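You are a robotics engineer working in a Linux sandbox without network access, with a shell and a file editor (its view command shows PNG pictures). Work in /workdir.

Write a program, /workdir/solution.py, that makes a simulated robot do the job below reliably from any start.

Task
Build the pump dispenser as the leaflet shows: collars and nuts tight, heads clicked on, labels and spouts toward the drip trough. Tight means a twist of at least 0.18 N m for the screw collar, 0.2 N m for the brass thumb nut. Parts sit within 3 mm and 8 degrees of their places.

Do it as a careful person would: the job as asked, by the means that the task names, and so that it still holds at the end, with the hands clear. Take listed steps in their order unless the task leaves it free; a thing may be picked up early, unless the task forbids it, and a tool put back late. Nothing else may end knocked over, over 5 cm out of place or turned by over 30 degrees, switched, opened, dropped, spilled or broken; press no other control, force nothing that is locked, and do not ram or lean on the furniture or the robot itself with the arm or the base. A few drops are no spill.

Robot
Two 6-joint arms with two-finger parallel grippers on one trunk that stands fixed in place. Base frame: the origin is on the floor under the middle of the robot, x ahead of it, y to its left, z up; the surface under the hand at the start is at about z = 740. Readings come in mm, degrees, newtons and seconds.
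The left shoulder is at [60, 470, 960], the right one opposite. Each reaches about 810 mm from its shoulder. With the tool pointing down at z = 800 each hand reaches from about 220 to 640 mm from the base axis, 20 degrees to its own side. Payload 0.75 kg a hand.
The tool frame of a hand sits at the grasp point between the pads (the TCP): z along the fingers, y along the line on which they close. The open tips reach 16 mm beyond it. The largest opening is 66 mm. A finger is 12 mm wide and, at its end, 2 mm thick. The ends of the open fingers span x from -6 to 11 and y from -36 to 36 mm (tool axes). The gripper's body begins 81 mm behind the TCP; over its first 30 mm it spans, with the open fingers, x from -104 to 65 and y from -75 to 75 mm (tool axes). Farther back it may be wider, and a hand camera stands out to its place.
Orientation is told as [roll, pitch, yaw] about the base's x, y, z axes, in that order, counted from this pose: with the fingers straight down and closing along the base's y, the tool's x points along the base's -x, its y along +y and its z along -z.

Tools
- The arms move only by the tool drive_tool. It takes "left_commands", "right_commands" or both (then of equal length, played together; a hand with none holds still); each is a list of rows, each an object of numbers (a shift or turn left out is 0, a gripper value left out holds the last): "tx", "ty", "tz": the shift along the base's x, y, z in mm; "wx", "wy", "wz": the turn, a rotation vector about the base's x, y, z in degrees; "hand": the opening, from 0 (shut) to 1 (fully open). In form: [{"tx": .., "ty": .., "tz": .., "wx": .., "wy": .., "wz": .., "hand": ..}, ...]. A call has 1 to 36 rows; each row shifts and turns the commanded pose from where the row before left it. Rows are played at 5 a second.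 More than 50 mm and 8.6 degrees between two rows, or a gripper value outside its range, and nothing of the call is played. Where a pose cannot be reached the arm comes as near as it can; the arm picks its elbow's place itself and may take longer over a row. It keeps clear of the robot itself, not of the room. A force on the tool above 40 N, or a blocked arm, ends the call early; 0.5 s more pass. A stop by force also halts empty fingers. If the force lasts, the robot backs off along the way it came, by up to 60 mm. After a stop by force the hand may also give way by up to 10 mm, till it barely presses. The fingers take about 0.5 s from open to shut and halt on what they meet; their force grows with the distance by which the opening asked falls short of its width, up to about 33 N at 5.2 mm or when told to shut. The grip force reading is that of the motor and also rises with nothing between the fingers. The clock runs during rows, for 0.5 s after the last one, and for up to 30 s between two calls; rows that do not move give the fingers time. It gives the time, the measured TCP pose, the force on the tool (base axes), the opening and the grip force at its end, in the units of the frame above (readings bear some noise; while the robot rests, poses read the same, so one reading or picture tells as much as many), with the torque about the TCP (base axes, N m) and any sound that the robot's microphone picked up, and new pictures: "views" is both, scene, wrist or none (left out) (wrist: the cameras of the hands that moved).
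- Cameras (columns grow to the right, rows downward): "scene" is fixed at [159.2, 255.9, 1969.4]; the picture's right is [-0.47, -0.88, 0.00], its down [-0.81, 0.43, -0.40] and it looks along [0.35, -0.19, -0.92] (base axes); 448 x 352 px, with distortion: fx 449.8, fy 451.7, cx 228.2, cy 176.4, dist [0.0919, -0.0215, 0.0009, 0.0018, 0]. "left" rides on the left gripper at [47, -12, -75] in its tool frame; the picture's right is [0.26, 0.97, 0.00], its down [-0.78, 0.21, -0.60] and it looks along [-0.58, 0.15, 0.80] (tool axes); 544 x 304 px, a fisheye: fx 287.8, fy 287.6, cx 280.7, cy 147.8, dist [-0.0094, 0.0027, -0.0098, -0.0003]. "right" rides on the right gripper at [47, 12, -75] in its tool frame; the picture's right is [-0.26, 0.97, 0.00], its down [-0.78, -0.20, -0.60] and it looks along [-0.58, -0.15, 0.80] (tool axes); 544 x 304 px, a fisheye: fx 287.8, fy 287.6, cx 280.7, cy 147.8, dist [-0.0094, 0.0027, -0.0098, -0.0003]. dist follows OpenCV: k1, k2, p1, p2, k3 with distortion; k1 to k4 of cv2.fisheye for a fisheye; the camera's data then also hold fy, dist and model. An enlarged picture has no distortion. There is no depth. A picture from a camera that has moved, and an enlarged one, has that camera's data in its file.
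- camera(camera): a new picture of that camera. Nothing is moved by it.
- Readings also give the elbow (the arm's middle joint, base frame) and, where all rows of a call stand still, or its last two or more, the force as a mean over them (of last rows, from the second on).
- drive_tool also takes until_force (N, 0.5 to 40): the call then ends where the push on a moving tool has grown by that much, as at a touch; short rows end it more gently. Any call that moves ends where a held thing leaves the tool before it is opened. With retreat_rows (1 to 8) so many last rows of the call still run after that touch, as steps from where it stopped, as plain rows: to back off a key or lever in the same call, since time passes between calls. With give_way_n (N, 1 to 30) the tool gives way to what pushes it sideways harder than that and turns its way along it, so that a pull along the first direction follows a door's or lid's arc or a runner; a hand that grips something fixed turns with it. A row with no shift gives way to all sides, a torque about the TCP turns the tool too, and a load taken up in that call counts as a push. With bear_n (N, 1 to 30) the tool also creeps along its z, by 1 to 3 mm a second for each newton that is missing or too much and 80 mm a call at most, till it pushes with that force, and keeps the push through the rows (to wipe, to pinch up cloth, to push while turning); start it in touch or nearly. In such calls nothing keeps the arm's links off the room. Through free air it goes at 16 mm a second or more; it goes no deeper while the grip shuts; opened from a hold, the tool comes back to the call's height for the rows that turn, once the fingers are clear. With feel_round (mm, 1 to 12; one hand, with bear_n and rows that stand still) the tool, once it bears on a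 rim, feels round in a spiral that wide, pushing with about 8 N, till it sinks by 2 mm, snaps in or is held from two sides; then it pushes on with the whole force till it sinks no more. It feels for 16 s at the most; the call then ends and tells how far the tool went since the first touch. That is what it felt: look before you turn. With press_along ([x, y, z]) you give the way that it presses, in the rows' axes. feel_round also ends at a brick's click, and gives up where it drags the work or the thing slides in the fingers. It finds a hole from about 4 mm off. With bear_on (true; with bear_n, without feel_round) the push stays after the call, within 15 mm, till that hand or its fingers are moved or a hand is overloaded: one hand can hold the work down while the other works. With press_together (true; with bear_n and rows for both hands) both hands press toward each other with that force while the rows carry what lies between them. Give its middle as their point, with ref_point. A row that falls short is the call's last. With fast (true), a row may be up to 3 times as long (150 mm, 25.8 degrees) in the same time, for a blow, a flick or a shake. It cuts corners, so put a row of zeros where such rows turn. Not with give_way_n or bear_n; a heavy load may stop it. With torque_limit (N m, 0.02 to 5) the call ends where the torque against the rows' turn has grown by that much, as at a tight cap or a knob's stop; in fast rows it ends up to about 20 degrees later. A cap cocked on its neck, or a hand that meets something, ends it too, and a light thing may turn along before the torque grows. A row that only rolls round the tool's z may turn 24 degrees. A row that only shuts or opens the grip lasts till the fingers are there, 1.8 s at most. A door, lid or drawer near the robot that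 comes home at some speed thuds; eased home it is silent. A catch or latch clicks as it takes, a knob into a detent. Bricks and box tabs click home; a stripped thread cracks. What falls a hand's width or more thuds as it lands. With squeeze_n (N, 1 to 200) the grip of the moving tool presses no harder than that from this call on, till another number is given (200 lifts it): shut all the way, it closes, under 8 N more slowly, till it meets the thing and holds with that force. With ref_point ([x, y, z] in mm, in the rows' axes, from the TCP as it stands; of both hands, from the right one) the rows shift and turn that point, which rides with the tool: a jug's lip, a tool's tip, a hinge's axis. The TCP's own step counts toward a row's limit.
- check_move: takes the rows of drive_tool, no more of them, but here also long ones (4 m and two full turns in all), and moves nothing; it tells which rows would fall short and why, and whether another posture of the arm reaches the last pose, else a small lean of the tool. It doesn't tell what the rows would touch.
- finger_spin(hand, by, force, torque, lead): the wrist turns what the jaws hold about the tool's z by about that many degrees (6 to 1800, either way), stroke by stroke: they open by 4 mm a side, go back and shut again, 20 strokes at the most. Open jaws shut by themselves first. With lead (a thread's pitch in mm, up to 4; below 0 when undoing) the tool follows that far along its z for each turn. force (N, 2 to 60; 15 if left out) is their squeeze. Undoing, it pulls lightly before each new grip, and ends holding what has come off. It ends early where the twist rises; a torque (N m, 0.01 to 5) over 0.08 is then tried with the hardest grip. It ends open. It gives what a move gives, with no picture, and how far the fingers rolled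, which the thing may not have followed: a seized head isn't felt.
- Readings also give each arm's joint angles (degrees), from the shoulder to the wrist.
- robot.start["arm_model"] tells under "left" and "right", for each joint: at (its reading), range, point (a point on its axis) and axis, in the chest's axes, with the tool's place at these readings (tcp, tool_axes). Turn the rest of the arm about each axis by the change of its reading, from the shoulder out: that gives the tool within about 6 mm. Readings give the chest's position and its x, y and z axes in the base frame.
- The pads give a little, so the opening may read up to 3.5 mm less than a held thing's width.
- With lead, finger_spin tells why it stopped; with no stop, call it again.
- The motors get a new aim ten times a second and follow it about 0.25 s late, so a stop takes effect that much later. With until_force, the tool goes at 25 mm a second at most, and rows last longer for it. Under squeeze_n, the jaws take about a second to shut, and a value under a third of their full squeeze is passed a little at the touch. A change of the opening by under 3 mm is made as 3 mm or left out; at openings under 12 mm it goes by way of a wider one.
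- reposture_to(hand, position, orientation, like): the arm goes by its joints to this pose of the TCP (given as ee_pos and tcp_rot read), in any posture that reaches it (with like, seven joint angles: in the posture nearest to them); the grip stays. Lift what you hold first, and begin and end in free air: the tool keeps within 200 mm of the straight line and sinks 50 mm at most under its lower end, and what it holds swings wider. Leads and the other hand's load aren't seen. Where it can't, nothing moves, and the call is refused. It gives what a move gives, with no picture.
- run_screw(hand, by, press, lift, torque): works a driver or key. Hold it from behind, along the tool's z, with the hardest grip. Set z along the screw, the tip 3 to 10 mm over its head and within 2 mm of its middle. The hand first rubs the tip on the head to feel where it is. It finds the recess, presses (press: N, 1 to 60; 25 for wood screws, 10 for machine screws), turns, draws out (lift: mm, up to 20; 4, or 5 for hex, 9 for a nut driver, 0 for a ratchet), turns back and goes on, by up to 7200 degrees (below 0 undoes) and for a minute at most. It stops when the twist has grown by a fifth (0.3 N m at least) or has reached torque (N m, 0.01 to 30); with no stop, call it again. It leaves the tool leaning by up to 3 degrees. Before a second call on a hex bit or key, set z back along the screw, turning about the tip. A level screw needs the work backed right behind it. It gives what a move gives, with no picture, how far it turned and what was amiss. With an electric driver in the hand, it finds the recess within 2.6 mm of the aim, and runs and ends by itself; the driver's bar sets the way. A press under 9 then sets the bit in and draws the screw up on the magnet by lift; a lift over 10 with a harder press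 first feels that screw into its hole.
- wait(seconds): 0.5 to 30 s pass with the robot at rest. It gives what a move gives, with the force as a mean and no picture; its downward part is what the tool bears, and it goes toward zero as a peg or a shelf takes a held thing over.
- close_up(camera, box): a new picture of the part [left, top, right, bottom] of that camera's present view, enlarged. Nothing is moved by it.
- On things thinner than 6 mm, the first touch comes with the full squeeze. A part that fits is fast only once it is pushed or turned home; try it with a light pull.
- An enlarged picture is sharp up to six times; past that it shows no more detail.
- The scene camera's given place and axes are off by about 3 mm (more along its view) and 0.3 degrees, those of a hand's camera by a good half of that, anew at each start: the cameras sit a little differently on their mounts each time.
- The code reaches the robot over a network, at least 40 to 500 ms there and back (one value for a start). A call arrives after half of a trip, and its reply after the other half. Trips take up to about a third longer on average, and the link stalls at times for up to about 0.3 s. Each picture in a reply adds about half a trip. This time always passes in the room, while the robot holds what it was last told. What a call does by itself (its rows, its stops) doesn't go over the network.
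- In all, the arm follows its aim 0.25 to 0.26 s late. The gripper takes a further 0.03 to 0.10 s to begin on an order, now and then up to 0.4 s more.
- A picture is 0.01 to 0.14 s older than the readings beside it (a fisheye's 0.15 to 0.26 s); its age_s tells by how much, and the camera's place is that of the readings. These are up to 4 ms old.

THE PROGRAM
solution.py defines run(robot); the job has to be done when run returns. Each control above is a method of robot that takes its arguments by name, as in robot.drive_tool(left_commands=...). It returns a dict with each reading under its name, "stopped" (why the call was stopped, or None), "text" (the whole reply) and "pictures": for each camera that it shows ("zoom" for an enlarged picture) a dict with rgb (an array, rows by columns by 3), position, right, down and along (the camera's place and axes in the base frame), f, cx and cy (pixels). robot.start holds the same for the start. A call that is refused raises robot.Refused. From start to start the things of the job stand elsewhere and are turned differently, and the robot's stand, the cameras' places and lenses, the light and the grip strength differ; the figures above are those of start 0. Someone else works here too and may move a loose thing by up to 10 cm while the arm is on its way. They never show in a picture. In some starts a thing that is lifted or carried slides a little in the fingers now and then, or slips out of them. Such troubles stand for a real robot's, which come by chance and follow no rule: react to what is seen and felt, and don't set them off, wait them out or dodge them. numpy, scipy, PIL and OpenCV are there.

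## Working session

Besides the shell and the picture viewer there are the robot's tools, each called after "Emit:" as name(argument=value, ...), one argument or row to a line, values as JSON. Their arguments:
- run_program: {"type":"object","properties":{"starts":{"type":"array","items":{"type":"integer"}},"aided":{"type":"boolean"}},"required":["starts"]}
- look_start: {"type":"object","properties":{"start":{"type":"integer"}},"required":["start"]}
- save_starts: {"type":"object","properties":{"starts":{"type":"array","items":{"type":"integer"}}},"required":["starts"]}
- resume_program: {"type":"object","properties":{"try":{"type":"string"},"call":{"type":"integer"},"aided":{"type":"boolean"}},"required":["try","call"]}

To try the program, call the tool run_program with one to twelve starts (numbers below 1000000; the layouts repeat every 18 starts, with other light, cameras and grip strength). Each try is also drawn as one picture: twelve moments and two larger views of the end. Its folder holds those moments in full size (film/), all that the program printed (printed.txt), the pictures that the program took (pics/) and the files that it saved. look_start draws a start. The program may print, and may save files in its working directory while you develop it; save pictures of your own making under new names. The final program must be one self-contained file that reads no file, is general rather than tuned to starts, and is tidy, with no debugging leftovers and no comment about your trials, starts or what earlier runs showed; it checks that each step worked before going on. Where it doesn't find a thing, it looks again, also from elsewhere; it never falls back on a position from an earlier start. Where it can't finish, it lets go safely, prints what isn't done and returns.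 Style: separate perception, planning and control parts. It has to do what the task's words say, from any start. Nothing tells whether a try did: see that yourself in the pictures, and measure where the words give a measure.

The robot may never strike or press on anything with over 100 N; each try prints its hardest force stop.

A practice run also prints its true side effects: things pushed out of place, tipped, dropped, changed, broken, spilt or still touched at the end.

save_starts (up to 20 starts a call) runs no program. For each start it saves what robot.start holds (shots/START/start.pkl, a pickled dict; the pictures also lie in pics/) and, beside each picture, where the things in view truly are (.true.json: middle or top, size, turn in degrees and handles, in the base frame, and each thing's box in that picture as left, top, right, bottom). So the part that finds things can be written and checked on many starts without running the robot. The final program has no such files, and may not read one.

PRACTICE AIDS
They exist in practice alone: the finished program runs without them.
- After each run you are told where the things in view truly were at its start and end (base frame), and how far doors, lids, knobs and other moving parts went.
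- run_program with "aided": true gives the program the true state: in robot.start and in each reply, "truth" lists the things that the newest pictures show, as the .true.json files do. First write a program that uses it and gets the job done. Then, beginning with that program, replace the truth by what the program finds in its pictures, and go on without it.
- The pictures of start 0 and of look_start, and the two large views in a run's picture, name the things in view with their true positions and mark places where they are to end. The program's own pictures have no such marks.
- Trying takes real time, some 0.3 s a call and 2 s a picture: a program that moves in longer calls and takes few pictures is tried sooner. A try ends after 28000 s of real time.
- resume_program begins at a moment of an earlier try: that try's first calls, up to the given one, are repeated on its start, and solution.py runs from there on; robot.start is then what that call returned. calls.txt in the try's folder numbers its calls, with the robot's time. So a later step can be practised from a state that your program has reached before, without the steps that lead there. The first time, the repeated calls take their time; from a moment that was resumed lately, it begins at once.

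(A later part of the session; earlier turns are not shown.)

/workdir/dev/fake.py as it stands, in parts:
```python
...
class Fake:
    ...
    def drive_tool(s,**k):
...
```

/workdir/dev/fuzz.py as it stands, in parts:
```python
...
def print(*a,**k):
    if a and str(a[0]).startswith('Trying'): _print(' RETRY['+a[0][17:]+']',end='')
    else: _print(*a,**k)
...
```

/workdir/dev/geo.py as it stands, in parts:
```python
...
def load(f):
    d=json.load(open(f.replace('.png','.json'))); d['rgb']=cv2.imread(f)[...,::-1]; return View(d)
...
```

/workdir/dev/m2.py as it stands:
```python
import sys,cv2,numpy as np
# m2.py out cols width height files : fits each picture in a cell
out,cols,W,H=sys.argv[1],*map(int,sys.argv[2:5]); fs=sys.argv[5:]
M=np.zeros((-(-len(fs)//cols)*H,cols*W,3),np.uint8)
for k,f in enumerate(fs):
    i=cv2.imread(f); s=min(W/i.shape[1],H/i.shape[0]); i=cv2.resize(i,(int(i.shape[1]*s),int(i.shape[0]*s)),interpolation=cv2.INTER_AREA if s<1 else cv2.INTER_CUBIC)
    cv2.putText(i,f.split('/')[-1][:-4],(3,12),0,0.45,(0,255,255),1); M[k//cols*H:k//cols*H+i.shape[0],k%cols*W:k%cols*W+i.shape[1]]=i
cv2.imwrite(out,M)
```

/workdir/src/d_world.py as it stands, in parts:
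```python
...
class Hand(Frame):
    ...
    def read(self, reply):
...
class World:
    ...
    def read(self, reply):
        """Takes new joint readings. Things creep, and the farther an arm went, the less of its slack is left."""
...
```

```bash
cd /workdir && cat > dev/cams.py <<'E'
# cams.py run a b : calls with the camera's place
import sys,glob,json,os
run,a,b=sys.argv[1],int(sys.argv[2]),int(sys.argv[3])
fs=sorted((f for f in glob.glob(f'/workdir/runs/{run}/pics/*.json') if not os.path.basename(f).startswith('000')),key=lambda f:int(os.path.basename(f).split('_')[0]))
ls=open(f'/workdir/runs/{run}/calls.txt').read().splitlines()
print(len(fs),sum(l.split()[-1] in('camera','close_up') for l in ls))
k=0
for l in ls:
    n=int(l.split()[0]); s=l
    if l.split()[-1] in('camera','close_up') and k<len(fs):
        j=json.load(open(fs[k])); s+=f"  {os.path.basename(fs[k])[:-5]} {j['position']} {j['along']}"; k+=1
    if a<=n<=b: print(s)
E
python dev/cams.py 064_start177 900 925; echo; python dev/cams.py 064_start181 105 140
```

```text
269 269
900 1650.6 s camera  964_left [421.5, 237.1, 1032.4] [-0.5219, -0.2443, -0.8173]
901 1653.6 s drive_tool
902 1653.8 s camera  966_left [422.3, 238.4, 1000.4] [-0.5393, -0.2459, -0.8054]
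903 1656.5 s drive_tool
904 1657.8 s drive_tool
905 1659.1 s drive_tool
906 1660.5 s drive_tool
907 1661.8 s drive_tool
908 1663.1 s drive_tool
909 1664.4 s drive_tool
910 1665.7 s drive_tool
911 1666.9 s drive_tool
912 1669.2 s drive_tool
913 1669.4 s camera  978_left [417.0, 234.7, 999.0] [-0.6127, -0.1681, -0.7722]
914 1671.2 s camera  979_left [416.8, 234.9, 999.4] [-0.6123, -0.1676, -0.7727]
915 1674.4 s drive_tool
916 1676.8 s drive_tool
917 1677.8 s reposture_to
918 1681.1 s drive_tool
919 1682.8 s drive_tool
920 1683.1 s camera  985_left [336.7, 189.0, 1037.0] [0.4792, 0.3678, -0.7969]
921 1687.7 s drive_tool
922 1689.2 s drive_tool
923 1689.4 s close_up  988_zoom [250.4, 359.6, 1859.3] [0.1688, -0.2808, -0.9448]
924 1694.0 s drive_tool
925 1694.2 s close_up  990_zoom [250.4, 359.6, 1859.3] [0.1688, -0.2808, -0.9448]

261 261
105 219.2 s drive_tool
106 221.5 s drive_tool
107 223.7 s drive_tool
108 226.0 s drive_tool
109 226.4 s camera  136_left [405.7, 280.7, 882.6] [0.5183, -0.7106, -0.476]
110 230.8 s drive_tool
111 233.5 s drive_tool
112 233.9 s camera  140_left [282.8, 24.7, 874.1] [0.5382, -0.2241, -0.8124]
113 236.6 s drive_tool
114 237.0 s camera  142_left [282.7, 23.5, 854.4] [0.5468, -0.2231, -0.8071]
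115 239.2 s drive_tool
116 239.6 s camera  144_left [283.8, 22.8, 844.6] [0.5391, -0.2197, -0.8131]
117 241.7 s drive_tool
118 243.8 s drive_tool
119 248.1 s drive_tool
120 248.5 s camera  149_left [386.2, 250.2, 898.0] [0.2023, -0.5984, -0.7753]
121 251.4 s drive_tool
122 251.8 s camera  151_left [388.5, 247.7, 860.3] [0.1919, -0.5892, -0.7848]
123 254.2 s drive_tool
124 260.3 s drive_tool
125 261.8 s drive_tool
126 263.0 s drive_tool
127 263.4 s camera  157_left [386.3, 247.6, 852.0] [0.1843, -0.5824, -0.7918]
128 267.2 s drive_tool
129 268.4 s reposture_to
130 271.5 s drive_tool
131 273.0 s drive_tool
132 273.4 s close_up  162_zoom [113.7, -187.4, 2200.0] [0.2406, 0.1402, -0.9604]
133 276.9 s drive_tool
134 277.3 s camera  165_left [212.8, 485.5, 1006.9] [0.751, -0.0172, -0.6601]
135 280.8 s drive_tool
136 283.1 s drive_tool
137 283.5 s camera  168_left [353.9, 494.1, 958.0] [0.2013, -0.5983, -0.7756]
138 286.2 s drive_tool
139 286.6 s camera  170_left [352.5, 494.5, 937.7] [0.2062, -0.5931, -0.7783]
140 288.9 s drive_tool
```

```bash
cd /workdir && cat src/i_fasten.py src/j_job.py | sed -n 1,270p; rm -f view/a.png; python dev/m2.py view/a.png 3 544 304 runs/064_start181/pics/{149,151,157}_left.png runs/064_start177/pics/{966,978,985}_left.png
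```

```text
# ======================================================================================
# Control: fastening a part that the fingers hold in its place
# ======================================================================================

class Screwing:
    """Runs a collar or nut down its thread with a light grip, and tightens it with a hard one."""

    FRICTION = 0.11     # N m of the twist's reading that the wrist takes itself
    SEATED = 0.13       # N m from which on it is near its seat
    RESERVE = 0.11      # N m beyond what counts as tight
    OVERRUN = 25.0      # degrees that the open fingers turn on

    def __init__(self, arm, place):
        self.arm, self.hand, self.place = arm, arm.hand, place
        self.thing, self.kind = place.thing, place.kind

    def posture(self, wrist):
        tool = pose_of((*self.place.pose[:2, 3], self.thing.grip_point[2] + PAD[2]), TOOL_DOWN)
        return np.r_[self.hand.readings_for(tool)[:5], wrist]

    def askew(self):
        """Whether the wrist is off the thread's axis, as after the part has slid in the fingers."""
        square = tool_pose(self.arm.side, self.posture(self.hand.joints[5]))
        return np.linalg.norm(twist_between(self.hand.reading, square) * (1, 1, 0.7, 1, 1, 0)) > 4.5

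    def grip(self, squeeze=200):
        if not self.arm.grips(self.thing.handle, squeeze):
            self.thing.lost = True
            raise Setback(f"the {self.kind.name} is not on its thread")

    def turn(self, angle):
        self.place.wound += angle
        sink = np.clip(self.place.miss(self.thing)[2], 0, angle / 360 * self.kind.thread)
        self.thing.local = shifted(self.thing.local, -sink * UP)
        self.arm.follow([self.posture(self.hand.joints[5] - angle)], push=-1.5 * UP)

    def let_go(self):
        """Eases off, opens, and turns on a little, since a pad that has slipped may be caught in the ribs."""
        arm, wrist = self.arm, self.hand.joints[5]
        arm.bear_down()
        stray = (apply(self.hand.pose, PAD) - self.thing.grip_point) * (1, 1, 0)    # it has dragged the stand along
        arm.world.loosen(self.place.stand, (0.5 + np.linalg.norm(stray) / 2) * np.array([1, 1, 0, 0, 0, 0.4]))
        arm.world.constrain(self.thing, self.hand, shifted(self.thing.pose, stray), (2.5, 2.5, 100, 100, 100, 100))
        arm.set_opening(self.thing.handle.release)
        arm.follow([self.posture(wrist), self.posture(max(wrist - self.OVERRUN, -WRIST_TURN))])

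    def wind_back(self):
        arm, place = self.arm, self.place
        self.let_go()
        arm.follow([self.posture(WRIST_TURN)])
        arm.world.loosen(self.thing, (0, 0, 1, 0, 0, 0))
        arm.world.loosen(place.host, 0.4 * ON_TABLE)
        arm.look(self.thing, place.host, place.stand)
        centred = self.posture(WRIST_TURN)
        if np.linalg.norm(tool_pose(arm.side, centred)[:2, 3] - self.hand.reading[:2, 3]) > 1:
            arm.follow([centred])

    def free_angle(self):
        """How far it surely still turns freely, by the turns made and by how high it is seen to stand."""
        by_count = 360 * self.place.proud / self.kind.thread - self.place.wound - 30
        return max(by_count, 360 * (self.place.miss(self.thing)[2] - 3.5) / self.kind.thread)

    def run_down(self):
        for _ in range(10):
            if self.hand.joints[5] < 0 or self.askew():
                self.wind_back()
            if self.free_angle() < 45:
                return
            self.grip(squeeze=9)
            self.turn(min(self.free_angle(), self.hand.joints[5] + WRIST_TURN))

    def tighten(self):
        """Turns on in small steps until it is tight or the pads slip, and gives the greatest twist."""
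        self.grip()
        start, twists = self.hand.position, [0.0]
        while twists[-1] < self.kind.tight + self.RESERVE and self.hand.joints[5] > 15 + self.OVERRUN - WRIST_TURN:
            self.turn(6 if twists[-1] > self.SEATED else 15)
            twists.append(self.hand.twist - self.FRICTION)
            if np.linalg.norm((self.hand.position - start)[:2]) > 3 or np.greater(twists, self.SEATED).sum() > 4:
                break
        return max(twists)

    def run(self):
        self.run_down()
        peaks = [self.tighten()]
        while peaks[-1] < self.kind.tight + self.RESERVE and len(peaks) < 6:
            self.wind_back()
            peaks.append(self.tighten())
        self.let_go()
        return max(peaks) > self.kind.tight


def rub_in(arm, place):
    """Slides a part round under light pressure, so that an edge that lies on a rail drops off it."""
    middle = shifted(arm.hand.pose, -place.miss(place.thing)[:3])
    strokes = [(-11, 0), (-11, -8), (9, -8), (9, 8), (-11, 8), (-2, 0)] @ place.pose[:3, :2].T
    arm.follow([arm.hand.readings_for(shifted(middle, stroke)) for stroke in strokes], 4, push=-3 * UP)
    arm.bear_down()
    arm.world.put(place.thing, place.host, place.thing.local, (2, 2, 3, 1.5, 4, 1))


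def snaps_on(arm):
    """Presses down ever harder until a snap is heard."""
    for force in (14, 21, 28, 35, 42, 48):
        if "snap" in arm.heard or arm.hand.push > 32:
            break
        arm.bear_down(force)
    arm.bear_down()
    return "snap" in arm.heard


def press_with_fingertips(arm, head):
    """Presses on a head from above, for when it slips in the grip before it snaps."""
    def tool(height):
        tips = (*head.position[:2], head.skin[:, 2].max() + height)
        return shifted(arm.hand.pose, tips - apply(arm.hand.pose, (4, 0, TIP_Z)))

    arm.go(tool(8), opening=3)
    arm.align(lambda: tool(8), [head], 1.0)
    arm.go(tool(-2), 6, push=TOUCH)
    snapped = snaps_on(arm)
    arm.go(tool(25), opening=head.handle.approach)
    arm.world.loosen(head, (1, 1, 4, 1, 1, 3))
    return snapped


# ======================================================================================
# The job
# ======================================================================================

class Job(Robot):
    LAID_OUT = (STAND, SHAMPOO, BODY_WASH, RACK, BAR, CONDITIONER, TROUGH) + 3 * (HEAD,) + 3 * (COLLAR,) + 2 * (NUT,)

    def __init__(self, robot):
        super().__init__(robot)
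        self.leaflet, self.cradle = Thing(self.world, LEAFLET), Thing(self.world, CRADLE)
        self.laid_out = [Thing(self.world, kind) for kind in self.LAID_OUT]
        self.tubes = [Thing(self.world, TUBE) for _ in SLEEVE_YS]
        self.stand, self.rack, self.bar = (self.laid_out[self.LAID_OUT.index(kind)] for kind in (STAND, RACK, BAR))
        self.builder = self.arms[BUILDER]
        self.places = leaflet_places(self.stand)

    def take_stock(self):
        """Finds all things, and calibrates each hand against them."""
        world = self.world
        for arm in self.arms.values():
            arm.get_in_step()
        self.clear_view(TABLE_AREA)
        if self.leaflet.lost:
            overview = Sight(world, View(self.robot.camera(camera="scene")["pictures"]["scene"]), world.scene)
            overview.find(self.leaflet, TABLE_AREA + [(300, 0), (150, 0)])
        if not self.locate(self.laid_out):
            raise Setback("not found: " + ", ".join(thing.kind.name for thing in self.laid_out if thing.lost))
        world.put(self.cradle, None, shifted(self.bar.pose, -CRADLE_TOP * UP), 3 * ON_TABLE)
        for tube, y in zip(self.tubes, SLEEVE_YS):
            world.put(tube, self.rack, pose_of((0, y, SLEEVE_TOP)), (1.5, 1.5, 0.3, 0.5, 0.5, 0.1))
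        for side, thing in (("right", self.bar), ("left", self.stand)):
            sight = self.peer_at(thing.position + (-60, 0, 0), thing, side=side)
            (sight or self.arms[side].sight()).calibrate()

    def bring_stand(self, leeway=-4.0):
        """Clears the way and drags the stand until the builder reaches all of it."""
        for _ in range(20):
            if beyond_reach(self.stand.pose) < leeway:
                return
            drag = plan_drag(self.world, self.stand)
            if not drag:
                break
            rooms = drag_room(self.stand, drag)
            blocking = in_the_way(self.world, self.stand, *rooms)
            if not blocking:
                self.drag(self.stand, drag)
            elif not any(self.shift(thing, np.vstack(rooms)) for thing in blocking):
                break
            self.recover()
        raise Setback("the stand cannot be brought into reach")

    def plan_fit(self, place, thing):
        return plan_carry(self.world, self.builder.hand, thing, place.pose, place.rise, True)

    def fetch(self, place):
        """Has the builder pick up a part for a place, after those out of its reach or fallen were set up for it."""
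        used = [other.thing for other in self.places if other.done]
        parts = [place.thing] if place.thing else [thing for thing in self.world.all(place.kind) if thing not in used]
        for thing in 5 * parts:
            if self.plan_fit(place, thing).cost == np.inf and self.shift(thing):
                self.recover()
        if place.kind in FLASKS:
            self.read_label(parts[0])
        carry = min((self.plan_fit(place, thing) for thing in parts), key=lambda carry: carry.cost)
        if carry.cost == np.inf:
            self.make_room(parts)
            raise Setback(f"no {place.kind.name} can be taken to its place")
        self.pick(carry)

    def take_hold(self, place):
        """Grips a part that is in its place already, and turns it to face the right way."""
        carry = self.plan_fit(place, place.thing)
        if carry.cost == np.inf:
            raise Setback(f"the {place.kind.name} cannot be gripped in its place")
        arm = self.grasp(carry)
        back = twist_about(place.thing.position, place.miss(place.thing) * (0, 0, 0, 0, 0, -1))
        arm.go(back @ arm.hand.pose, push=TOUCH)
        place.thing.local = spun(place.thing.local, yaw_of(back))

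    def fit(self, place):
        """One part of the leaflet. After a setback, it goes on from where the part has got to."""
        self.bring_stand(leeway=12)
        thing = place.thing = next(filter(place.bears, self.world.all(place.kind)), None)
        if not (thing and place.seats(thing) and (place.fast or not place.proud)):
            self.builder.heard = ""
            if thing and place.proud and place.holds(thing):
                self.take_hold(place)
            else:
                self.fetch(place)
                self.insert(self.builder, place)
            self.fasten(place)
        self.check(place)

    def fasten(self, place):
        """Screws or presses the gripped part home, if it needs that, and lets go of it."""
        arm, thing = self.builder, place.thing
        thing.fitted = True
        try:
            if place.proud and not place.fast:
                place.fast = Screwing(arm, place).run() if place.kind.thread else snaps_on(arm)
            if place.kind is TROUGH:
                rub_in(arm, place)
        finally:
            self.release(arm, thing)
            self.world.loosen(self.stand, 0.5 * ON_TABLE)
        if place.kind is HEAD:
            self.world.loosen(thing, (0, 0, 5, 0, 0, 0))
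            if not place.fast and arm.look(thing, self.stand).confirms(thing):
                place.fast = press_with_fingertips(arm, thing)

    def check(self, place):
        """Sees that a part sits right: from where the hand is, or else from elsewhere."""
        thing = place.thing
        if not (self.builder.look(thing, self.stand).confirms(thing) and place.seats(thing)) or place.kind is TROUGH:
            self.world.loosen(thing, (2, 2, 3, 3, 3, 4))
            sights = [self.peer_at(thing.grip_point, thing, self.stand, azimuth=yaw_of(self.stand.pose) + side)
                      for side in place.sides]
            thing.lost = not any(sight and sight.confirms(thing) for sight in sights)
            self.recover()
        if place.kind in FLASKS and place.holds(thing):
            self.read_label(thing)
        if not place.seats(thing):
            raise Setback(f"the {place.kind.name} does not sit right")
        if place.kind.thread and not place.fast:
            raise Setback(f"the {place.kind.name} does not get tight")
        place.done = thing.fitted = True

    def inspect(self):
        """A last look from the front; a head that has been turned since it was fitted is turned back."""
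        heads = [place for place in self.places if place.kind is HEAD]
        for place in heads:
            self.world.loosen(place.thing, (0, 0, 0, 0, 0, 6))
        things = [place.thing for place in heads]
        sight = self.peer_at(things[1].position, *things, azimuth=yaw_of(self.stand.pose))
        for place in heads:
            place.done = bool(sight) and sight.confirms(place.thing) and place.seats(place.thing)
            if not place.done:
                self.fit(place)

    def put_away(self, arm):
        """Frees a hand: a tube goes back into the rack if it can, anything else onto the table."""
        thing = arm.hand.held
        sleeve = thing.kind is TUBE and free_sleeve(self.world, self.rack)
        if sleeve and easiest_goal(self.world, arm.hand, sleeve.pose, sleeve.rise) is not None:
```

View /workdir/view/a.png

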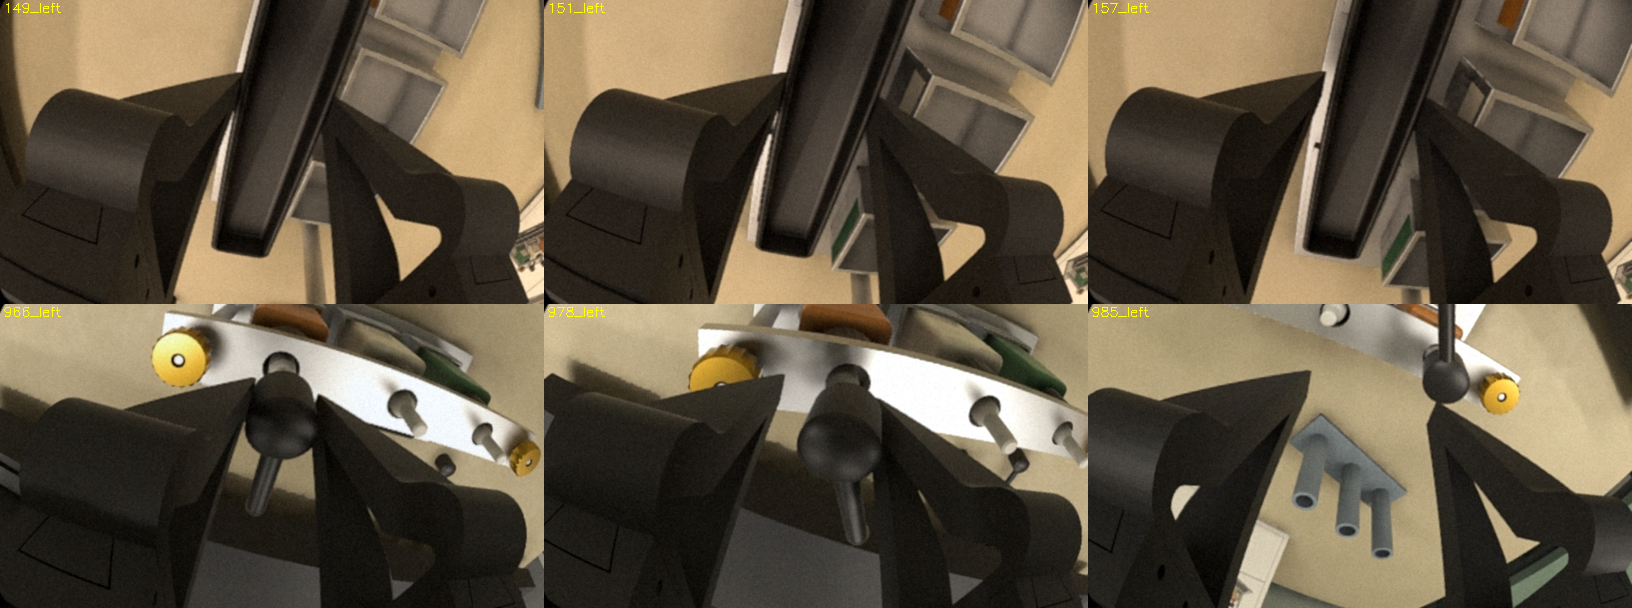

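```bash
cd /workdir
cat > solution.py <<'E'
def run(robot):
    print(robot.start["text"][:1500])
    print(robot.drive_tool(left_commands=[{"hand": 0.6}], squeeze_n=200)["text"][:1500])
    raise SystemError("probe only")
E
sed -n 150,200p src/b_parts.py
```

```text
    handles: tuple = ()         # the usual one, then those for awkward cases
    rests: tuple = (np.eye(4),)     # its poses on a table at the origin: as laid out, then as fallen
    lift: float = 25.0          # how far it has to rise to come free
    thread: float = 0.0         # how far it sinks in a turn
    tight: float = 0.0          # N m
    flat: tuple = ()            # two radii between which its top is flat and its underside is not
    score: float = 0.5          # how well it has to match to count as found


def lying(height, *turns):
    return pose_of(height * UP, functools.reduce(np.matmul, map(turn, turns)))


STANDING, SIDEWAYS, OVER = np.eye(4), (0, 90, 0), (0, 180, 0)
STAND = Kind("stand", stand_shape(), GREY, score=0.42)
TROUGH = Kind("drip trough", trough_shape(), BLACK, 180, (Handle((0, 0, 17.5), 33, 55, 36),), score=0.68)
SHAMPOO = Kind("shampoo flask", flask_shape(), ORANGE, 360,
               (Handle((0, 0, 101), 24, 46, 31), Handle((0, 0, 42), 51, 66, 64, 10)),
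               (STANDING, lying(22, (0, -90, 0)), lying(29, (0, -90, 0), (0, 0, 45))), score=0.57)
CONDITIONER = replace(SHAMPOO, name="conditioner flask", colour=WHITE)
BODY_WASH = replace(SHAMPOO, name="body wash flask", colour=GREEN)
TUBE = Kind("dip tube", tube_shape(), WHITE, 0,
            (Handle((0, 0, 11), 13, 44, 22), Handle((0, 0, -20), 15, 30, 28), Handle((0, 0, -84), 6, 20, 20)),
            (lying(12, (0, 84.6, 0)),), lift=TUBE_LENGTH + 8)
COLLAR = Kind("screw collar", collar_shape(), BLACK, 0, (Handle((0, 0, 11), 32, 54, 39),),
              (STANDING, lying(16, SIDEWAYS), lying(17, OVER)), thread=3, tight=0.18, flat=(9.5, 13.8), score=0.68)
BAR = Kind("locking bar", bar_shape(), GREY, 180,
           (Handle((0, 0, 5), 32, 54, 41), *(Handle((x, 0, 4), 10, 22, 19) for x in (-11.5, 11.5))),
           (pose_of(CRADLE_TOP * UP), STANDING), score=0.62)
NUT = Kind("thumb nut", nut_shape(), BRASS, 0, (Handle((0, 0, 10), 25.5, 47, 37),),
           (STANDING, lying(12.9, SIDEWAYS), lying(15, OVER)), thread=1, tight=0.2, flat=(7, 10.5))
HEAD = Kind("pump head", head_shape(), BLACK, 360, (Handle((0, 0, 11), 23, 45, 32), Handle((0, 0, 5), 23, 36, 30)),
            (STANDING, lying(11.4, SIDEWAYS), lying(22.5, OVER),
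             lying(11.4, SIDEWAYS, (0, 0, 99.5)), lying(11.4, SIDEWAYS, (0, 0, -99.5))), score=0.68)
RACK = Kind("tube rack", rack_shape(), SLATE, 180, score=0.45)
CRADLE = Kind("bar rest", cradle_shape(), WOOD, 180)
LEAFLET = Kind("leaflet", leaflet_shape(), WHITE, 60, rests=(lying(0, (0, 30, 0)),))
FLASKS = (SHAMPOO, CONDITIONER, BODY_WASH)      # from left to right, as on the leaflet


# ======================================================================================
# The robot
# ======================================================================================

SIDES = {"left": -1, "right": 1}
TOOL_DOWN = np.diag([-1.0, 1.0, -1.0])
UPPER_ARM, FOREARM, HAND_LENGTH = np.array([59.55, 0.0, 300.0]), 300.0, 200.0
FULL_OPENING, TIP_Z, PAD_GIVE = 66.0, 16.0, 1.5

# Convex hulls of a shut finger in the tool frame.
BLADE = np.array([(8.8, -0.2, 16), (8.8, 0.8, 16), (-1.2, -0.3, 16.1), (-29.5, 7.4, -68.5),
```

Emit:
resume_program(
  try="064_start181",
  call=125,
  aided=true,
)

```text
start 181: the program crashed; ended at 263 s after 1 calls; force stops 1, the hardest at 40 N; side effects: ds drip is still touched; picture: runs/065_start181/film.png
truly, at the start (base frame, mm): dispenser stand middle [597.0, 42.0, 812.0], turned -108.0 degrees; drip trough middle [402.0, -23.0, 749.0], turned -66.0 degrees; shampoo flask middle [337.0, 184.0, 793.0], turned -103.0 degrees; dip tube middle [559.0, 375.0, 821.0], turned -54.0 degrees; conditioner flask middle [360.0, 314.0, 793.0], turned -118.0 degrees; dip tube middle [594.0, 326.0, 821.0], turned -54.0 degrees; body wash flask middle [452.0, 335.0, 793.0], turned -56.0 degrees; dip tube middle [629.0, 278.0, 821.0], turned -54.0 degrees; locking bar middle [604.0, -308.0, 762.0], turned -80.0 degrees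; screw collar middle [306.0, -71.0, 748.0], turned -103.0 degrees; pump head middle [508.0, -144.0, 751.0], turned -104.0 degrees; screw collar middle [343.0, -187.0, 748.0], turned -125.0 degrees; pump head middle [512.0, -195.0, 751.0], turned -95.0 degrees; screw collar middle [440.0, -210.0, 748.0], turned -118.0 degrees; pump head middle [477.0, -285.0, 751.0], turned -87.0 degrees; brass thumb nut middle [449.0, -402.0, 747.0], turned -91.0 degrees
truly, at the end (base frame, mm): dispenser stand middle [437.0, 202.0, 812.0], turned -89.0 degrees; drip trough middle [403.0, 203.0, 759.0], turned -89.0 degrees; shampoo flask middle [368.0, 446.0, 793.0], turned -104.0 degrees; dip tube middle [559.0, 377.0, 821.0], turned -54.0 degrees; conditioner flask middle [389.0, 578.0, 793.0], turned -118.0 degrees; dip tube middle [594.0, 328.0, 821.0], turned -54.0 degrees; body wash flask middle [498.0, 488.0, 793.0], turned -55.0 degrees; dip tube middle [630.0, 280.0, 821.0], turned -54.0 degrees; locking bar middle [604.0, -308.0, 762.0], turned -80.0 degrees; screw collar middle [306.0, -71.0, 748.0], turned -103.0 degrees; pump head middle [508.0, -144.0, 751.0], turned -104.0 degrees; screw collar middle [343.0, -187.0, 748.0], turned -125.0 degrees; pump head middle [512.0, -195.0, 751.0], turned -95.0 degrees; screw collar middle [440.0, -210.0, 748.0], turned -118.0 degrees; pump head middle [477.0, -285.0, 751.0], turned -87.0 degrees; brass thumb nut middle [449.0, -402.0, 747.0], turned -91.0 degrees
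time: 261.8
left_ee_pos: [402.3, 199.4, 777.5]
left_tcp_rot: [-1.2, -1.6, -84.6]
left_ft_force: [-5.2, 2.8, 0.5]
left_mean force: [-4.13, 3.6, 0.0]
left_torque: [-0.14, -0.1, -0.04]
left_width: 32.0
left_gripper_force: 26.9
left_joint angles: [37.4, 33.1, 0.0, 99.2, 2.7, 47.6, -49.1]
left_elbow: [230.0, 339.9, 1178.9]
right_ee_pos: [369.0, -478.3, 1038.5]
right_tcp_rot: [-4.5, -2.0, 0.0]
right_ft_force: [5.4, 1.0, 1.8]
right_mean force: [5.54, 0.58, 1.47]
right_torque: [0.04, -0.05, 0.02]
right_width: 66.0
right_gripper_force: 0.0
right_joint angles: [1.4, -10.5, 0.0, 106.0, -4.6, 82.8, 1.9]
right_elbow: [64.2, -470.0, 1265.8]
left joints allow a turn about the tool's z of: [120.0, -220.0]
chest position: [0.1, -0.1, 960.0]
chest axes: [[1.0, 0.0, 0.0], [0.0, 1.0, 0.0], [0.0, 0.0, 1.0]]
time: 263.0
left_ee_pos: [401.2, 198.9, 777.8]
left_tcp_rot: [-1.3, -1.4, -84.9]
left_ft_force: [-0.1, 1.4, 0.4]
left_mean force: [-6.3, 3.25, 1.71]
left_torque: [0.03, 0.02, -0.07]
left_width: 35.9
left_gripper_force: 0.7
left_joint angles: [37.6, 33.0, 0.0, 99.2, 2.5, 47.9, -49.1]
left_elbow: [229.1, 339.8, 1179.0]
right_ee_pos: [369.3, -478.3, 1038.7]
right_tcp_rot: [-4.5, -2.1, 0.0]
right_ft_force: [2.1, 1.1, 1.0]
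right_mean force: [4.98, 0.8, 2.03]
right_torque: [-0.04, 0.11, -0.01]
right_width: 66.0
right_gripper_force: 0.1
right_joint angles: [1.4, -10.6, 0.0, 106.0, -4.6, 82.7, 1.9]
right_elbow: [63.2, -470.2, 1266.0]
left joints allow a turn about the tool's z of: [120.0, -220.0]
chest position: [0.1, -0.1, 960.0]
chest axes: [[1.0, 0.0, 0.0], [0.0, 1.0, 0.0], [0.0, 0.0, 1.0]]
stops so far: 1, the hardest at 40 N
stopped in row 1 (left hand): the force on the tool passed its limit at 40 N (the readings are from after the stop); the commanded pose is now the measured one
Traceback (most recent call last):
  File "solution.py", line 4, in run
    raise SystemError("probe only")
SystemError: probe only
```

```bash
cd /workdir && cat > solution.py <<'E'
def run(robot):
    def show(tag, r):
        print(tag, r["left_ee_pos"], r["left_ft_force"], r["left_width"], r["left_gripper_force"], r["stopped"])
    robot.close_up(camera="left", box=[180,20,400,180])
    show("35", robot.drive_tool(left_commands=[{"hand": 35/66}], squeeze_n=200))
    robot.close_up(camera="left", box=[180,20,400,180])
    show("38", robot.drive_tool(left_commands=[{"hand": 38.1/66}], squeeze_n=200))
    robot.close_up(camera="left", box=[180,20,400,180])
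    show("41", robot.drive_tool(left_commands=[{"hand": 41.2/66}], squeeze_n=200))
    robot.close_up(camera="left", box=[180,20,400,180])
    raise SystemError("probe only")
E
grep -n "def trough_shape" -B30 -A12 src/b_parts.py; grep -n "BLADE = " -A14 src/b_parts.py
```

```text
7-POCKET_YS, POST_YS = (66.0, 0.0, -66.0), (112.0, -112.0)
8-BODY_TOP, NECK_TOP, STEM_TOP, TUBE_LENGTH = 92.0, 106.0, 39.0, 95.0
9-SPOUT_X = -14.0                     # where a head's spout stands clear of its body
10-LABEL = np.array([-22.3, 0.0, 68.0])        # the middle of the print on a flask
11-SLEEVE_YS, SLEEVE_TOP = (60.0, 0.0, -60.0), 109.0
12-CRADLE_TOP, BAR_THICKNESS = 18.0, 8.0
13-BAR_WEB = 7.3       # beside its middle hole: pads that close further than this have rolled the bar square to them
14-
15-
16-def stand_shape():
17-    shape = Shape()
18-    shape.box(-0.4, 0, 2, PLATE_TOP, 56.5, 127.5)
19-    for y in POCKET_YS:
20-        shape.box(ROW_X, y, PLATE_TOP, POCKET_TOP, 25.8, 25.8, solid=False)
21-        shape.frame(ROW_X, y, POCKET_TOP, 23.1, 23.1)
22-        for wall in (-24.5, 24.5):
23-            shape.fill(ROW_X + wall, y, PLATE_TOP, POCKET_TOP, 1.3, 25.8)
24-            shape.fill(ROW_X, y + wall, PLATE_TOP, POCKET_TOP, 25.8, 1.3)
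25-        shape.loop([(ROW_X - 26, y + dy, z) for dy, z in ((-22, 29.7), (22, 29.7), (22, 43.5), (-22, 43.5))])
26-    for y, side in zip(POST_YS, (1, -1)):
27-        shape.cylinder(ROW_X, y, PLATE_TOP, POST_TOP, 6.5)
28-        shape.rod((ROW_X, y, POST_TOP), (ROW_X, y, STUD_TOP), 2.9)
29-        rail = [(SEAT_X + x, side * end) for x, end in ((-17.8, 30), (-17.8, 96.3), (17.8, 96.3), (17.8, 30))]
30-        for z, (start, end) in itertools.product((PLATE_TOP, RAIL_TOP), zip(rail, rail[1:])):
31-            shape.line((*start, z), (*end, z))
32-        for x, middle, half_x, half_y in ((-19, 63, 1.2, 33), (19, 63, 1.2, 33), (0, 97.5, 20.2, 1.2)):
33-            shape.fill(SEAT_X + x, side * middle, PLATE_TOP - 1, RAIL_TOP, half_x, half_y)
34-    return shape
35-
36-
37:def trough_shape():
38-    shape = Shape(dark=True)
39-    shape.box(0, 0, 2.7, 17.3, 16.4, 89)
40-    shape.box(0, 0, 2.7, 17.3, 10.4, 95)
41-    for x, y in itertools.product((-10.4, 10.4), (-89, 89)):
42-        shape.cylinder(x, y, 2.7, 17.3, 6)
43-    return shape
44-
45-
46-def flask_shape():
47-    shape = Shape()
48-    shape.rounded_box(0, BODY_TOP, 22, 22, 5)
49-    shape.cylinder(0, 0, BODY_TOP, NECK_TOP, 11.8)
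200:BLADE = np.array([(8.8, -0.2, 16), (8.8, 0.8, 16), (-1.2, -0.3, 16.1), (-29.5, 7.4, -68.5),
201-                  (24.9, 39.7, -68.5), (24.9, 9, -68.5), (-29.5, 39.7, -68.5)])
202-KNUCKLE = np.array([(17.7 + 10.5 * np.cos(a), y, -50.5 + 10.5 * np.sin(a))
203-                    for a in np.radians(range(-90, 91, 30)) for y in (6, 25)]
204-                   + [(x, y, -80) for x in (-20, 18) for y in (8, 34)])
205-# The gripper's rail, its two cameras and the wrist as boxes in the tool frame.
206-HAND_BOXES = np.array([[(-38, -75, -150), (38, 75, -68)], [(-104, -28, -150), (0, 28, -81)],
207-                       [(0, -32, -120), (66, 32, -66)], [(-40, -45, -245), (40, 45, -150)]])
208-
209-
210-def shoulder(side):
211-    return np.array([60.0, -470.0 * SIDES[side], 960.0])
212-
213-
214-def links(side, joints):
```

Emit:
resume_program(
  try="064_start181",
  call=125,
  aided=true,
)

```text
start 181: the program crashed; ended at 269 s after 7 calls; force stops 1, the hardest at 40 N; side effects: ds rack is still touched; picture: runs/066_start181/film.png
truly, at the start (base frame, mm): dispenser stand middle [597.0, 42.0, 812.0], turned -108.0 degrees; drip trough middle [402.0, -23.0, 749.0], turned -66.0 degrees; shampoo flask middle [337.0, 184.0, 793.0], turned -103.0 degrees; dip tube middle [559.0, 375.0, 821.0], turned -54.0 degrees; conditioner flask middle [360.0, 314.0, 793.0], turned -118.0 degrees; dip tube middle [594.0, 326.0, 821.0], turned -54.0 degrees; body wash flask middle [452.0, 335.0, 793.0], turned -56.0 degrees; dip tube middle [629.0, 278.0, 821.0], turned -54.0 degrees; locking bar middle [604.0, -308.0, 762.0], turned -80.0 degrees; screw collar middle [306.0, -71.0, 748.0], turned -103.0 degrees; pump head middle [508.0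, -144.0, 751.0], turned -104.0 degrees; screw collar middle [343.0, -187.0, 748.0], turned -125.0 degrees; pump head middle [512.0, -195.0, 751.0], turned -95.0 degrees; screw collar middle [440.0, -210.0, 748.0], turned -118.0 degrees; pump head middle [477.0, -285.0, 751.0], turned -87.0 degrees; brass thumb nut middle [449.0, -402.0, 747.0], turned -91.0 degrees
truly, at the end (base frame, mm): dispenser stand middle [437.0, 202.0, 812.0], turned -89.0 degrees; drip trough middle [403.0, 202.0, 759.0], turned -89.0 degrees; shampoo flask middle [368.0, 446.0, 793.0], turned -104.0 degrees; dip tube middle [559.0, 377.0, 821.0], turned -54.0 degrees; conditioner flask middle [389.0, 578.0, 793.0], turned -118.0 degrees; dip tube middle [594.0, 328.0, 821.0], turned -54.0 degrees; body wash flask middle [498.0, 488.0, 793.0], turned -55.0 degrees; dip tube middle [630.0, 280.0, 821.0], turned -54.0 degrees; locking bar middle [604.0, -308.0, 762.0], turned -80.0 degrees; screw collar middle [306.0, -71.0, 748.0], turned -103.0 degrees; pump head middle [508.0, -144.0, 751.0], turned -104.0 degrees; screw collar middle [343.0, -187.0, 748.0], turned -125.0 degrees; pump head middle [512.0, -195.0, 751.0], turned -95.0 degrees; screw collar middle [440.0, -210.0, 748.0], turned -118.0 degrees; pump head middle [477.0, -285.0, 751.0], turned -87.0 degrees; brass thumb nut middle [449.0, -402.0, 747.0], turned -91.0 degrees
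35 [401.2, 199.1, 778.1] [0.1, 0.3, 0.7] 35.1 0.4 stopped in row 1 (left hand): the force on the tool passed its limit at 40 N (the readings are from after the stop); the commanded pose is now the measured one
38 [400.4, 198.5, 778.0] [2.3, -2.2, 3.2] 37.4 0.0 None
41 [399.1, 197.8, 777.7] [-1.0, -1.0, 4.1] 40.3 0.1 None
Traceback (most recent call last):
  File "solution.py", line 11, in run
    raise SystemError("probe only")
SystemError: probe only
```

```bash
cd /workdir && cp keep/solution_v17_final.py solution.py && ls runs | tail -4 && ls runs/066_start181/pics && rm -f view/a.png && python dev/m2.py view/a.png 2 544 400 $(ls runs/066_start181/pics/*zoom.png | tail -4)
```

```text
064_start180
064_start181
065_start181
066_start181
158_zoom.json
158_zoom.png
160_zoom.json
160_zoom.png
162_zoom.json
162_zoom.png
164_zoom.json
164_zoom.png
```

View /workdir/view/a.png

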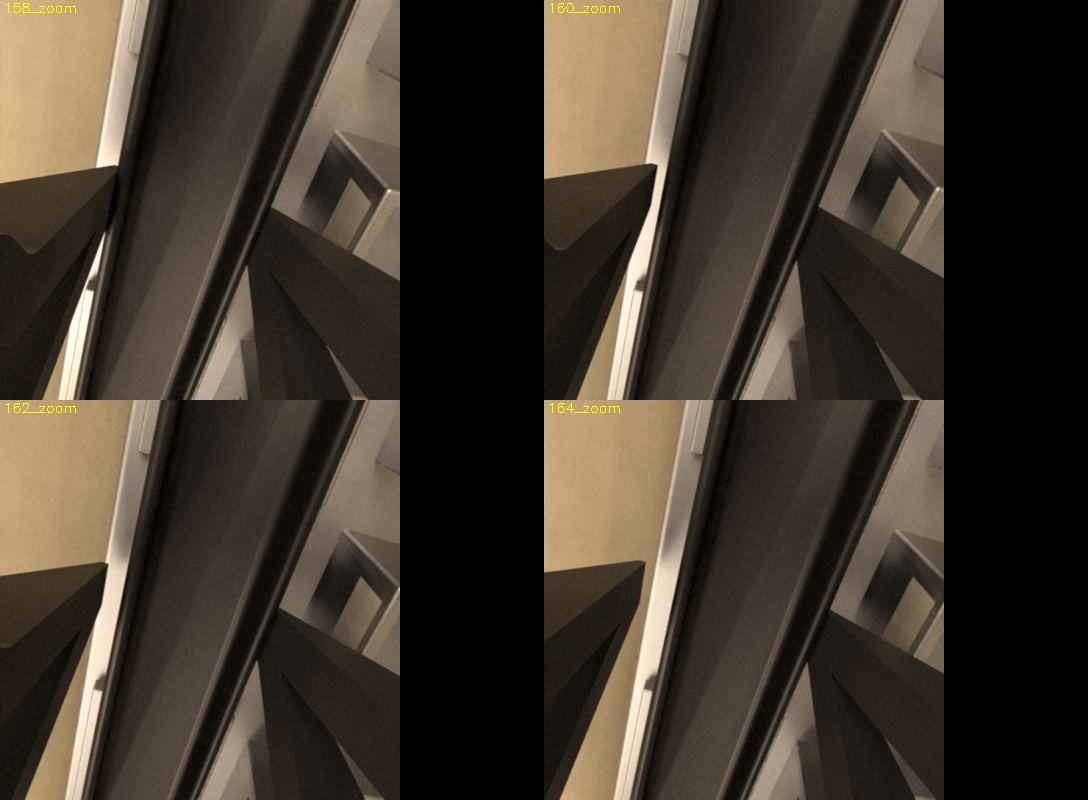

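```bash
cd /workdir && cat > solution.py <<'E'
def run(robot):
    def show(tag, r):
        print(tag, r["time"], r["left_ee_pos"], r["left_ft_force"], r["left_width"], r["left_gripper_force"], r["stopped"])
    show("ease", robot.drive_tool(left_commands=[{"hand": 32/66}, {"hand": 32/66}, {"hand": 32/66}, {"hand": 36/66}], squeeze_n=200))
    raise SystemError("probe only")
E
```

```text
(no output)
```

Emit:
resume_program(
  try="064_start181",
  call=125,
  aided=true,
)

```text
start 181: the program crashed; ended at 263 s after 1 calls; force stops 1, the hardest at 40 N; side effects: ds drip is still touched; picture: runs/067_start181/film.png
truly, at the start (base frame, mm): dispenser stand middle [597.0, 42.0, 812.0], turned -108.0 degrees; drip trough middle [402.0, -23.0, 749.0], turned -66.0 degrees; shampoo flask middle [337.0, 184.0, 793.0], turned -103.0 degrees; dip tube middle [559.0, 375.0, 821.0], turned -54.0 degrees; conditioner flask middle [360.0, 314.0, 793.0], turned -118.0 degrees; dip tube middle [594.0, 326.0, 821.0], turned -54.0 degrees; body wash flask middle [452.0, 335.0, 793.0], turned -56.0 degrees; dip tube middle [629.0, 278.0, 821.0], turned -54.0 degrees; locking bar middle [604.0, -308.0, 762.0], turned -80.0 degrees; screw collar middle [306.0, -71.0, 748.0], turned -103.0 degrees; pump head middle [508.0, -144.0, 751.0], turned -104.0 degrees; screw collar middle [343.0, -187.0, 748.0], turned -125.0 degrees; pump head middle [512.0, -195.0, 751.0], turned -95.0 degrees; screw collar middle [440.0, -210.0, 748.0], turned -118.0 degrees; pump head middle [477.0, -285.0, 751.0], turned -87.0 degrees; brass thumb nut middle [449.0, -402.0, 747.0], turned -91.0 degrees
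truly, at the end (base frame, mm): dispenser stand middle [437.0, 202.0, 812.0], turned -89.0 degrees; drip trough middle [403.0, 203.0, 759.0], turned -89.0 degrees; shampoo flask middle [368.0, 446.0, 793.0], turned -104.0 degrees; dip tube middle [559.0, 377.0, 821.0], turned -54.0 degrees; conditioner flask middle [389.0, 578.0, 793.0], turned -118.0 degrees; dip tube middle [594.0, 328.0, 821.0], turned -54.0 degrees; body wash flask middle [498.0, 488.0, 793.0], turned -55.0 degrees; dip tube middle [630.0, 280.0, 821.0], turned -54.0 degrees; locking bar middle [604.0, -308.0, 762.0], turned -80.0 degrees; screw collar middle [306.0, -71.0, 748.0], turned -103.0 degrees; pump head middle [508.0, -144.0, 751.0], turned -104.0 degrees; screw collar middle [343.0, -187.0, 748.0], turned -125.0 degrees; pump head middle [512.0, -195.0, 751.0], turned -95.0 degrees; screw collar middle [440.0, -210.0, 748.0], turned -118.0 degrees; pump head middle [477.0, -285.0, 751.0], turned -87.0 degrees; brass thumb nut middle [449.0, -402.0, 747.0], turned -91.0 degrees
ease 263.0 [400.8, 198.5, 778.0] [0.8, 0.7, -0.4] 36.4 0.1 stopped in row 2 (left hand): the force on the tool passed its limit at 40 N (the readings are from after the stop); the commanded pose is now the measured one
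Traceback (most recent call last):
  File "solution.py", line 5, in run
    raise SystemError("probe only")
SystemError: probe only
```

```bash
cd /workdir && cp keep/solution_v17_final.py solution.py
```

```text
(no output)
```

```bash
cd /workdir && cat > solution.py <<'E'
def run(robot):
    def show(tag, r):
        print(tag, r["time"], r["left_ee_pos"], r["left_ft_force"], r["left_width"], r["left_gripper_force"], r["stopped"])
    show("ease", robot.drive_tool(left_commands=[{"hand": 0}], squeeze_n=4))
    show("open", robot.drive_tool(left_commands=[{"hand": 36/66}], squeeze_n=4))
    raise SystemError("probe only")
E
```

```text
(no output)
```

Emit:
resume_program(
  try="064_start181",
  call=125,
  aided=true,
)

```text
start 181: the program crashed; ended at 265 s after 2 calls; force stops 0; side effects: ds rack is still touched; picture: runs/068_start181/film.png
truly, at the start (base frame, mm): dispenser stand middle [597.0, 42.0, 812.0], turned -108.0 degrees; drip trough middle [402.0, -23.0, 749.0], turned -66.0 degrees; shampoo flask middle [337.0, 184.0, 793.0], turned -103.0 degrees; dip tube middle [559.0, 375.0, 821.0], turned -54.0 degrees; conditioner flask middle [360.0, 314.0, 793.0], turned -118.0 degrees; dip tube middle [594.0, 326.0, 821.0], turned -54.0 degrees; body wash flask middle [452.0, 335.0, 793.0], turned -56.0 degrees; dip tube middle [629.0, 278.0, 821.0], turned -54.0 degrees; locking bar middle [604.0, -308.0, 762.0], turned -80.0 degrees; screw collar middle [306.0, -71.0, 748.0], turned -103.0 degrees; pump head middle [508.0, -144.0, 751.0], turned -104.0 degrees; screw collar middle [343.0, -187.0, 748.0], turned -125.0 degrees; pump head middle [512.0, -195.0, 751.0], turned -95.0 degrees; screw collar middle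 [440.0, -210.0, 748.0], turned -118.0 degrees; pump head middle [477.0, -285.0, 751.0], turned -87.0 degrees; brass thumb nut middle [449.0, -402.0, 747.0], turned -91.0 degrees
truly, at the end (base frame, mm): dispenser stand middle [437.0, 202.0, 812.0], turned -89.0 degrees; drip trough middle [403.0, 202.0, 759.0], turned -89.0 degrees; shampoo flask middle [368.0, 446.0, 793.0], turned -104.0 degrees; dip tube middle [559.0, 377.0, 821.0], turned -54.0 degrees; conditioner flask middle [389.0, 578.0, 793.0], turned -118.0 degrees; dip tube middle [594.0, 328.0, 821.0], turned -54.0 degrees; body wash flask middle [498.0, 488.0, 793.0], turned -55.0 degrees; dip tube middle [630.0, 280.0, 821.0], turned -54.0 degrees; locking bar middle [604.0, -308.0, 762.0], turned -80.0 degrees; screw collar middle [306.0, -71.0, 748.0], turned -103.0 degrees; pump head middle [508.0, -144.0, 751.0], turned -104.0 degrees; screw collar middle [343.0, -187.0, 748.0], turned -125.0 degrees; pump head middle [512.0, -195.0, 751.0], turned -95.0 degrees; screw collar middle [440.0, -210.0, 748.0], turned -118.0 degrees; pump head middle [477.0, -285.0, 751.0], turned -87.0 degrees; brass thumb nut middle [449.0, -402.0, 747.0], turned -91.0 degrees
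ease 263.5 [402.4, 199.1, 777.5] [0.5, 0.8, 0.2] 32.8 4.3 None
open 265.1 [401.5, 198.0, 778.0] [-1.0, 1.5, -0.3] 35.6 0.0 None
Traceback (most recent call last):
  File "solution.py", line 6, in run
    raise SystemError("probe only")
SystemError: probe only
```

```bash
cd /workdir && cp keep/solution_v17_final.py solution.py
```

```text
(no output)
```

```bash
cd /workdir && cat > solution.py <<'E'
def run(robot):
    def show(tag, r):
        print(tag, r["time"], r["left_ee_pos"], r["left_ft_force"], r["left_width"], r["left_gripper_force"], r["stopped"])
    show("ease", robot.drive_tool(left_commands=[{"hand": 0}], squeeze_n=4))
    show("open", robot.drive_tool(left_commands=[{"hand": 36/66}], squeeze_n=200))
    raise SystemError("probe only")
E
```

```text
(no output)
```

Emit:
resume_program(
  try="064_start181",
  call=125,
  aided=true,
)

```text
start 181: the program crashed; ended at 265 s after 2 calls; force stops 0; side effects: ds rack is still touched; picture: runs/069_start181/film.png
truly, at the start (base frame, mm): dispenser stand middle [597.0, 42.0, 812.0], turned -108.0 degrees; drip trough middle [402.0, -23.0, 749.0], turned -66.0 degrees; shampoo flask middle [337.0, 184.0, 793.0], turned -103.0 degrees; dip tube middle [559.0, 375.0, 821.0], turned -54.0 degrees; conditioner flask middle [360.0, 314.0, 793.0], turned -118.0 degrees; dip tube middle [594.0, 326.0, 821.0], turned -54.0 degrees; body wash flask middle [452.0, 335.0, 793.0], turned -56.0 degrees; dip tube middle [629.0, 278.0, 821.0], turned -54.0 degrees; locking bar middle [604.0, -308.0, 762.0], turned -80.0 degrees; screw collar middle [306.0, -71.0, 748.0], turned -103.0 degrees; pump head middle [508.0, -144.0, 751.0], turned -104.0 degrees; screw collar middle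 [343.0, -187.0, 748.0], turned -125.0 degrees; pump head middle [512.0, -195.0, 751.0], turned -95.0 degrees; screw collar middle [440.0, -210.0, 748.0], turned -118.0 degrees; pump head middle [477.0, -285.0, 751.0], turned -87.0 degrees; brass thumb nut middle [449.0, -402.0, 747.0], turned -91.0 degrees
truly, at the end (base frame, mm): dispenser stand middle [437.0, 202.0, 812.0], turned -89.0 degrees; drip trough middle [403.0, 202.0, 759.0], turned -89.0 degrees; shampoo flask middle [368.0, 446.0, 793.0], turned -104.0 degrees; dip tube middle [559.0, 377.0, 821.0], turned -54.0 degrees; conditioner flask middle [389.0, 578.0, 793.0], turned -118.0 degrees; dip tube middle [594.0, 328.0, 821.0], turned -54.0 degrees; body wash flask middle [498.0, 488.0, 793.0], turned -55.0 degrees; dip tube middle [630.0, 280.0, 821.0], turned -54.0 degrees; locking bar middle [604.0, -308.0, 762.0], turned -80.0 degrees; screw collar middle [306.0, -71.0, 748.0], turned -103.0 degrees; pump head middle [508.0, -144.0, 751.0], turned -104.0 degrees; screw collar middle [343.0, -187.0, 748.0], turned -125.0 degrees; pump head middle [512.0, -195.0, 751.0], turned -95.0 degrees; screw collar middle [440.0, -210.0, 748.0], turned -118.0 degrees; pump head middle [477.0, -285.0, 751.0], turned -87.0 degrees; brass thumb nut middle [449.0, -402.0, 747.0], turned -91.0 degrees
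ease 263.5 [402.4, 199.1, 777.5] [0.5, 0.8, 0.2] 32.8 4.3 None
open 265.1 [401.5, 198.0, 778.0] [-1.0, 1.5, -0.3] 35.6 0.0 None
Traceback (most recent call last):
  File "solution.py", line 6, in run
    raise SystemError("probe only")
SystemError: probe only
```

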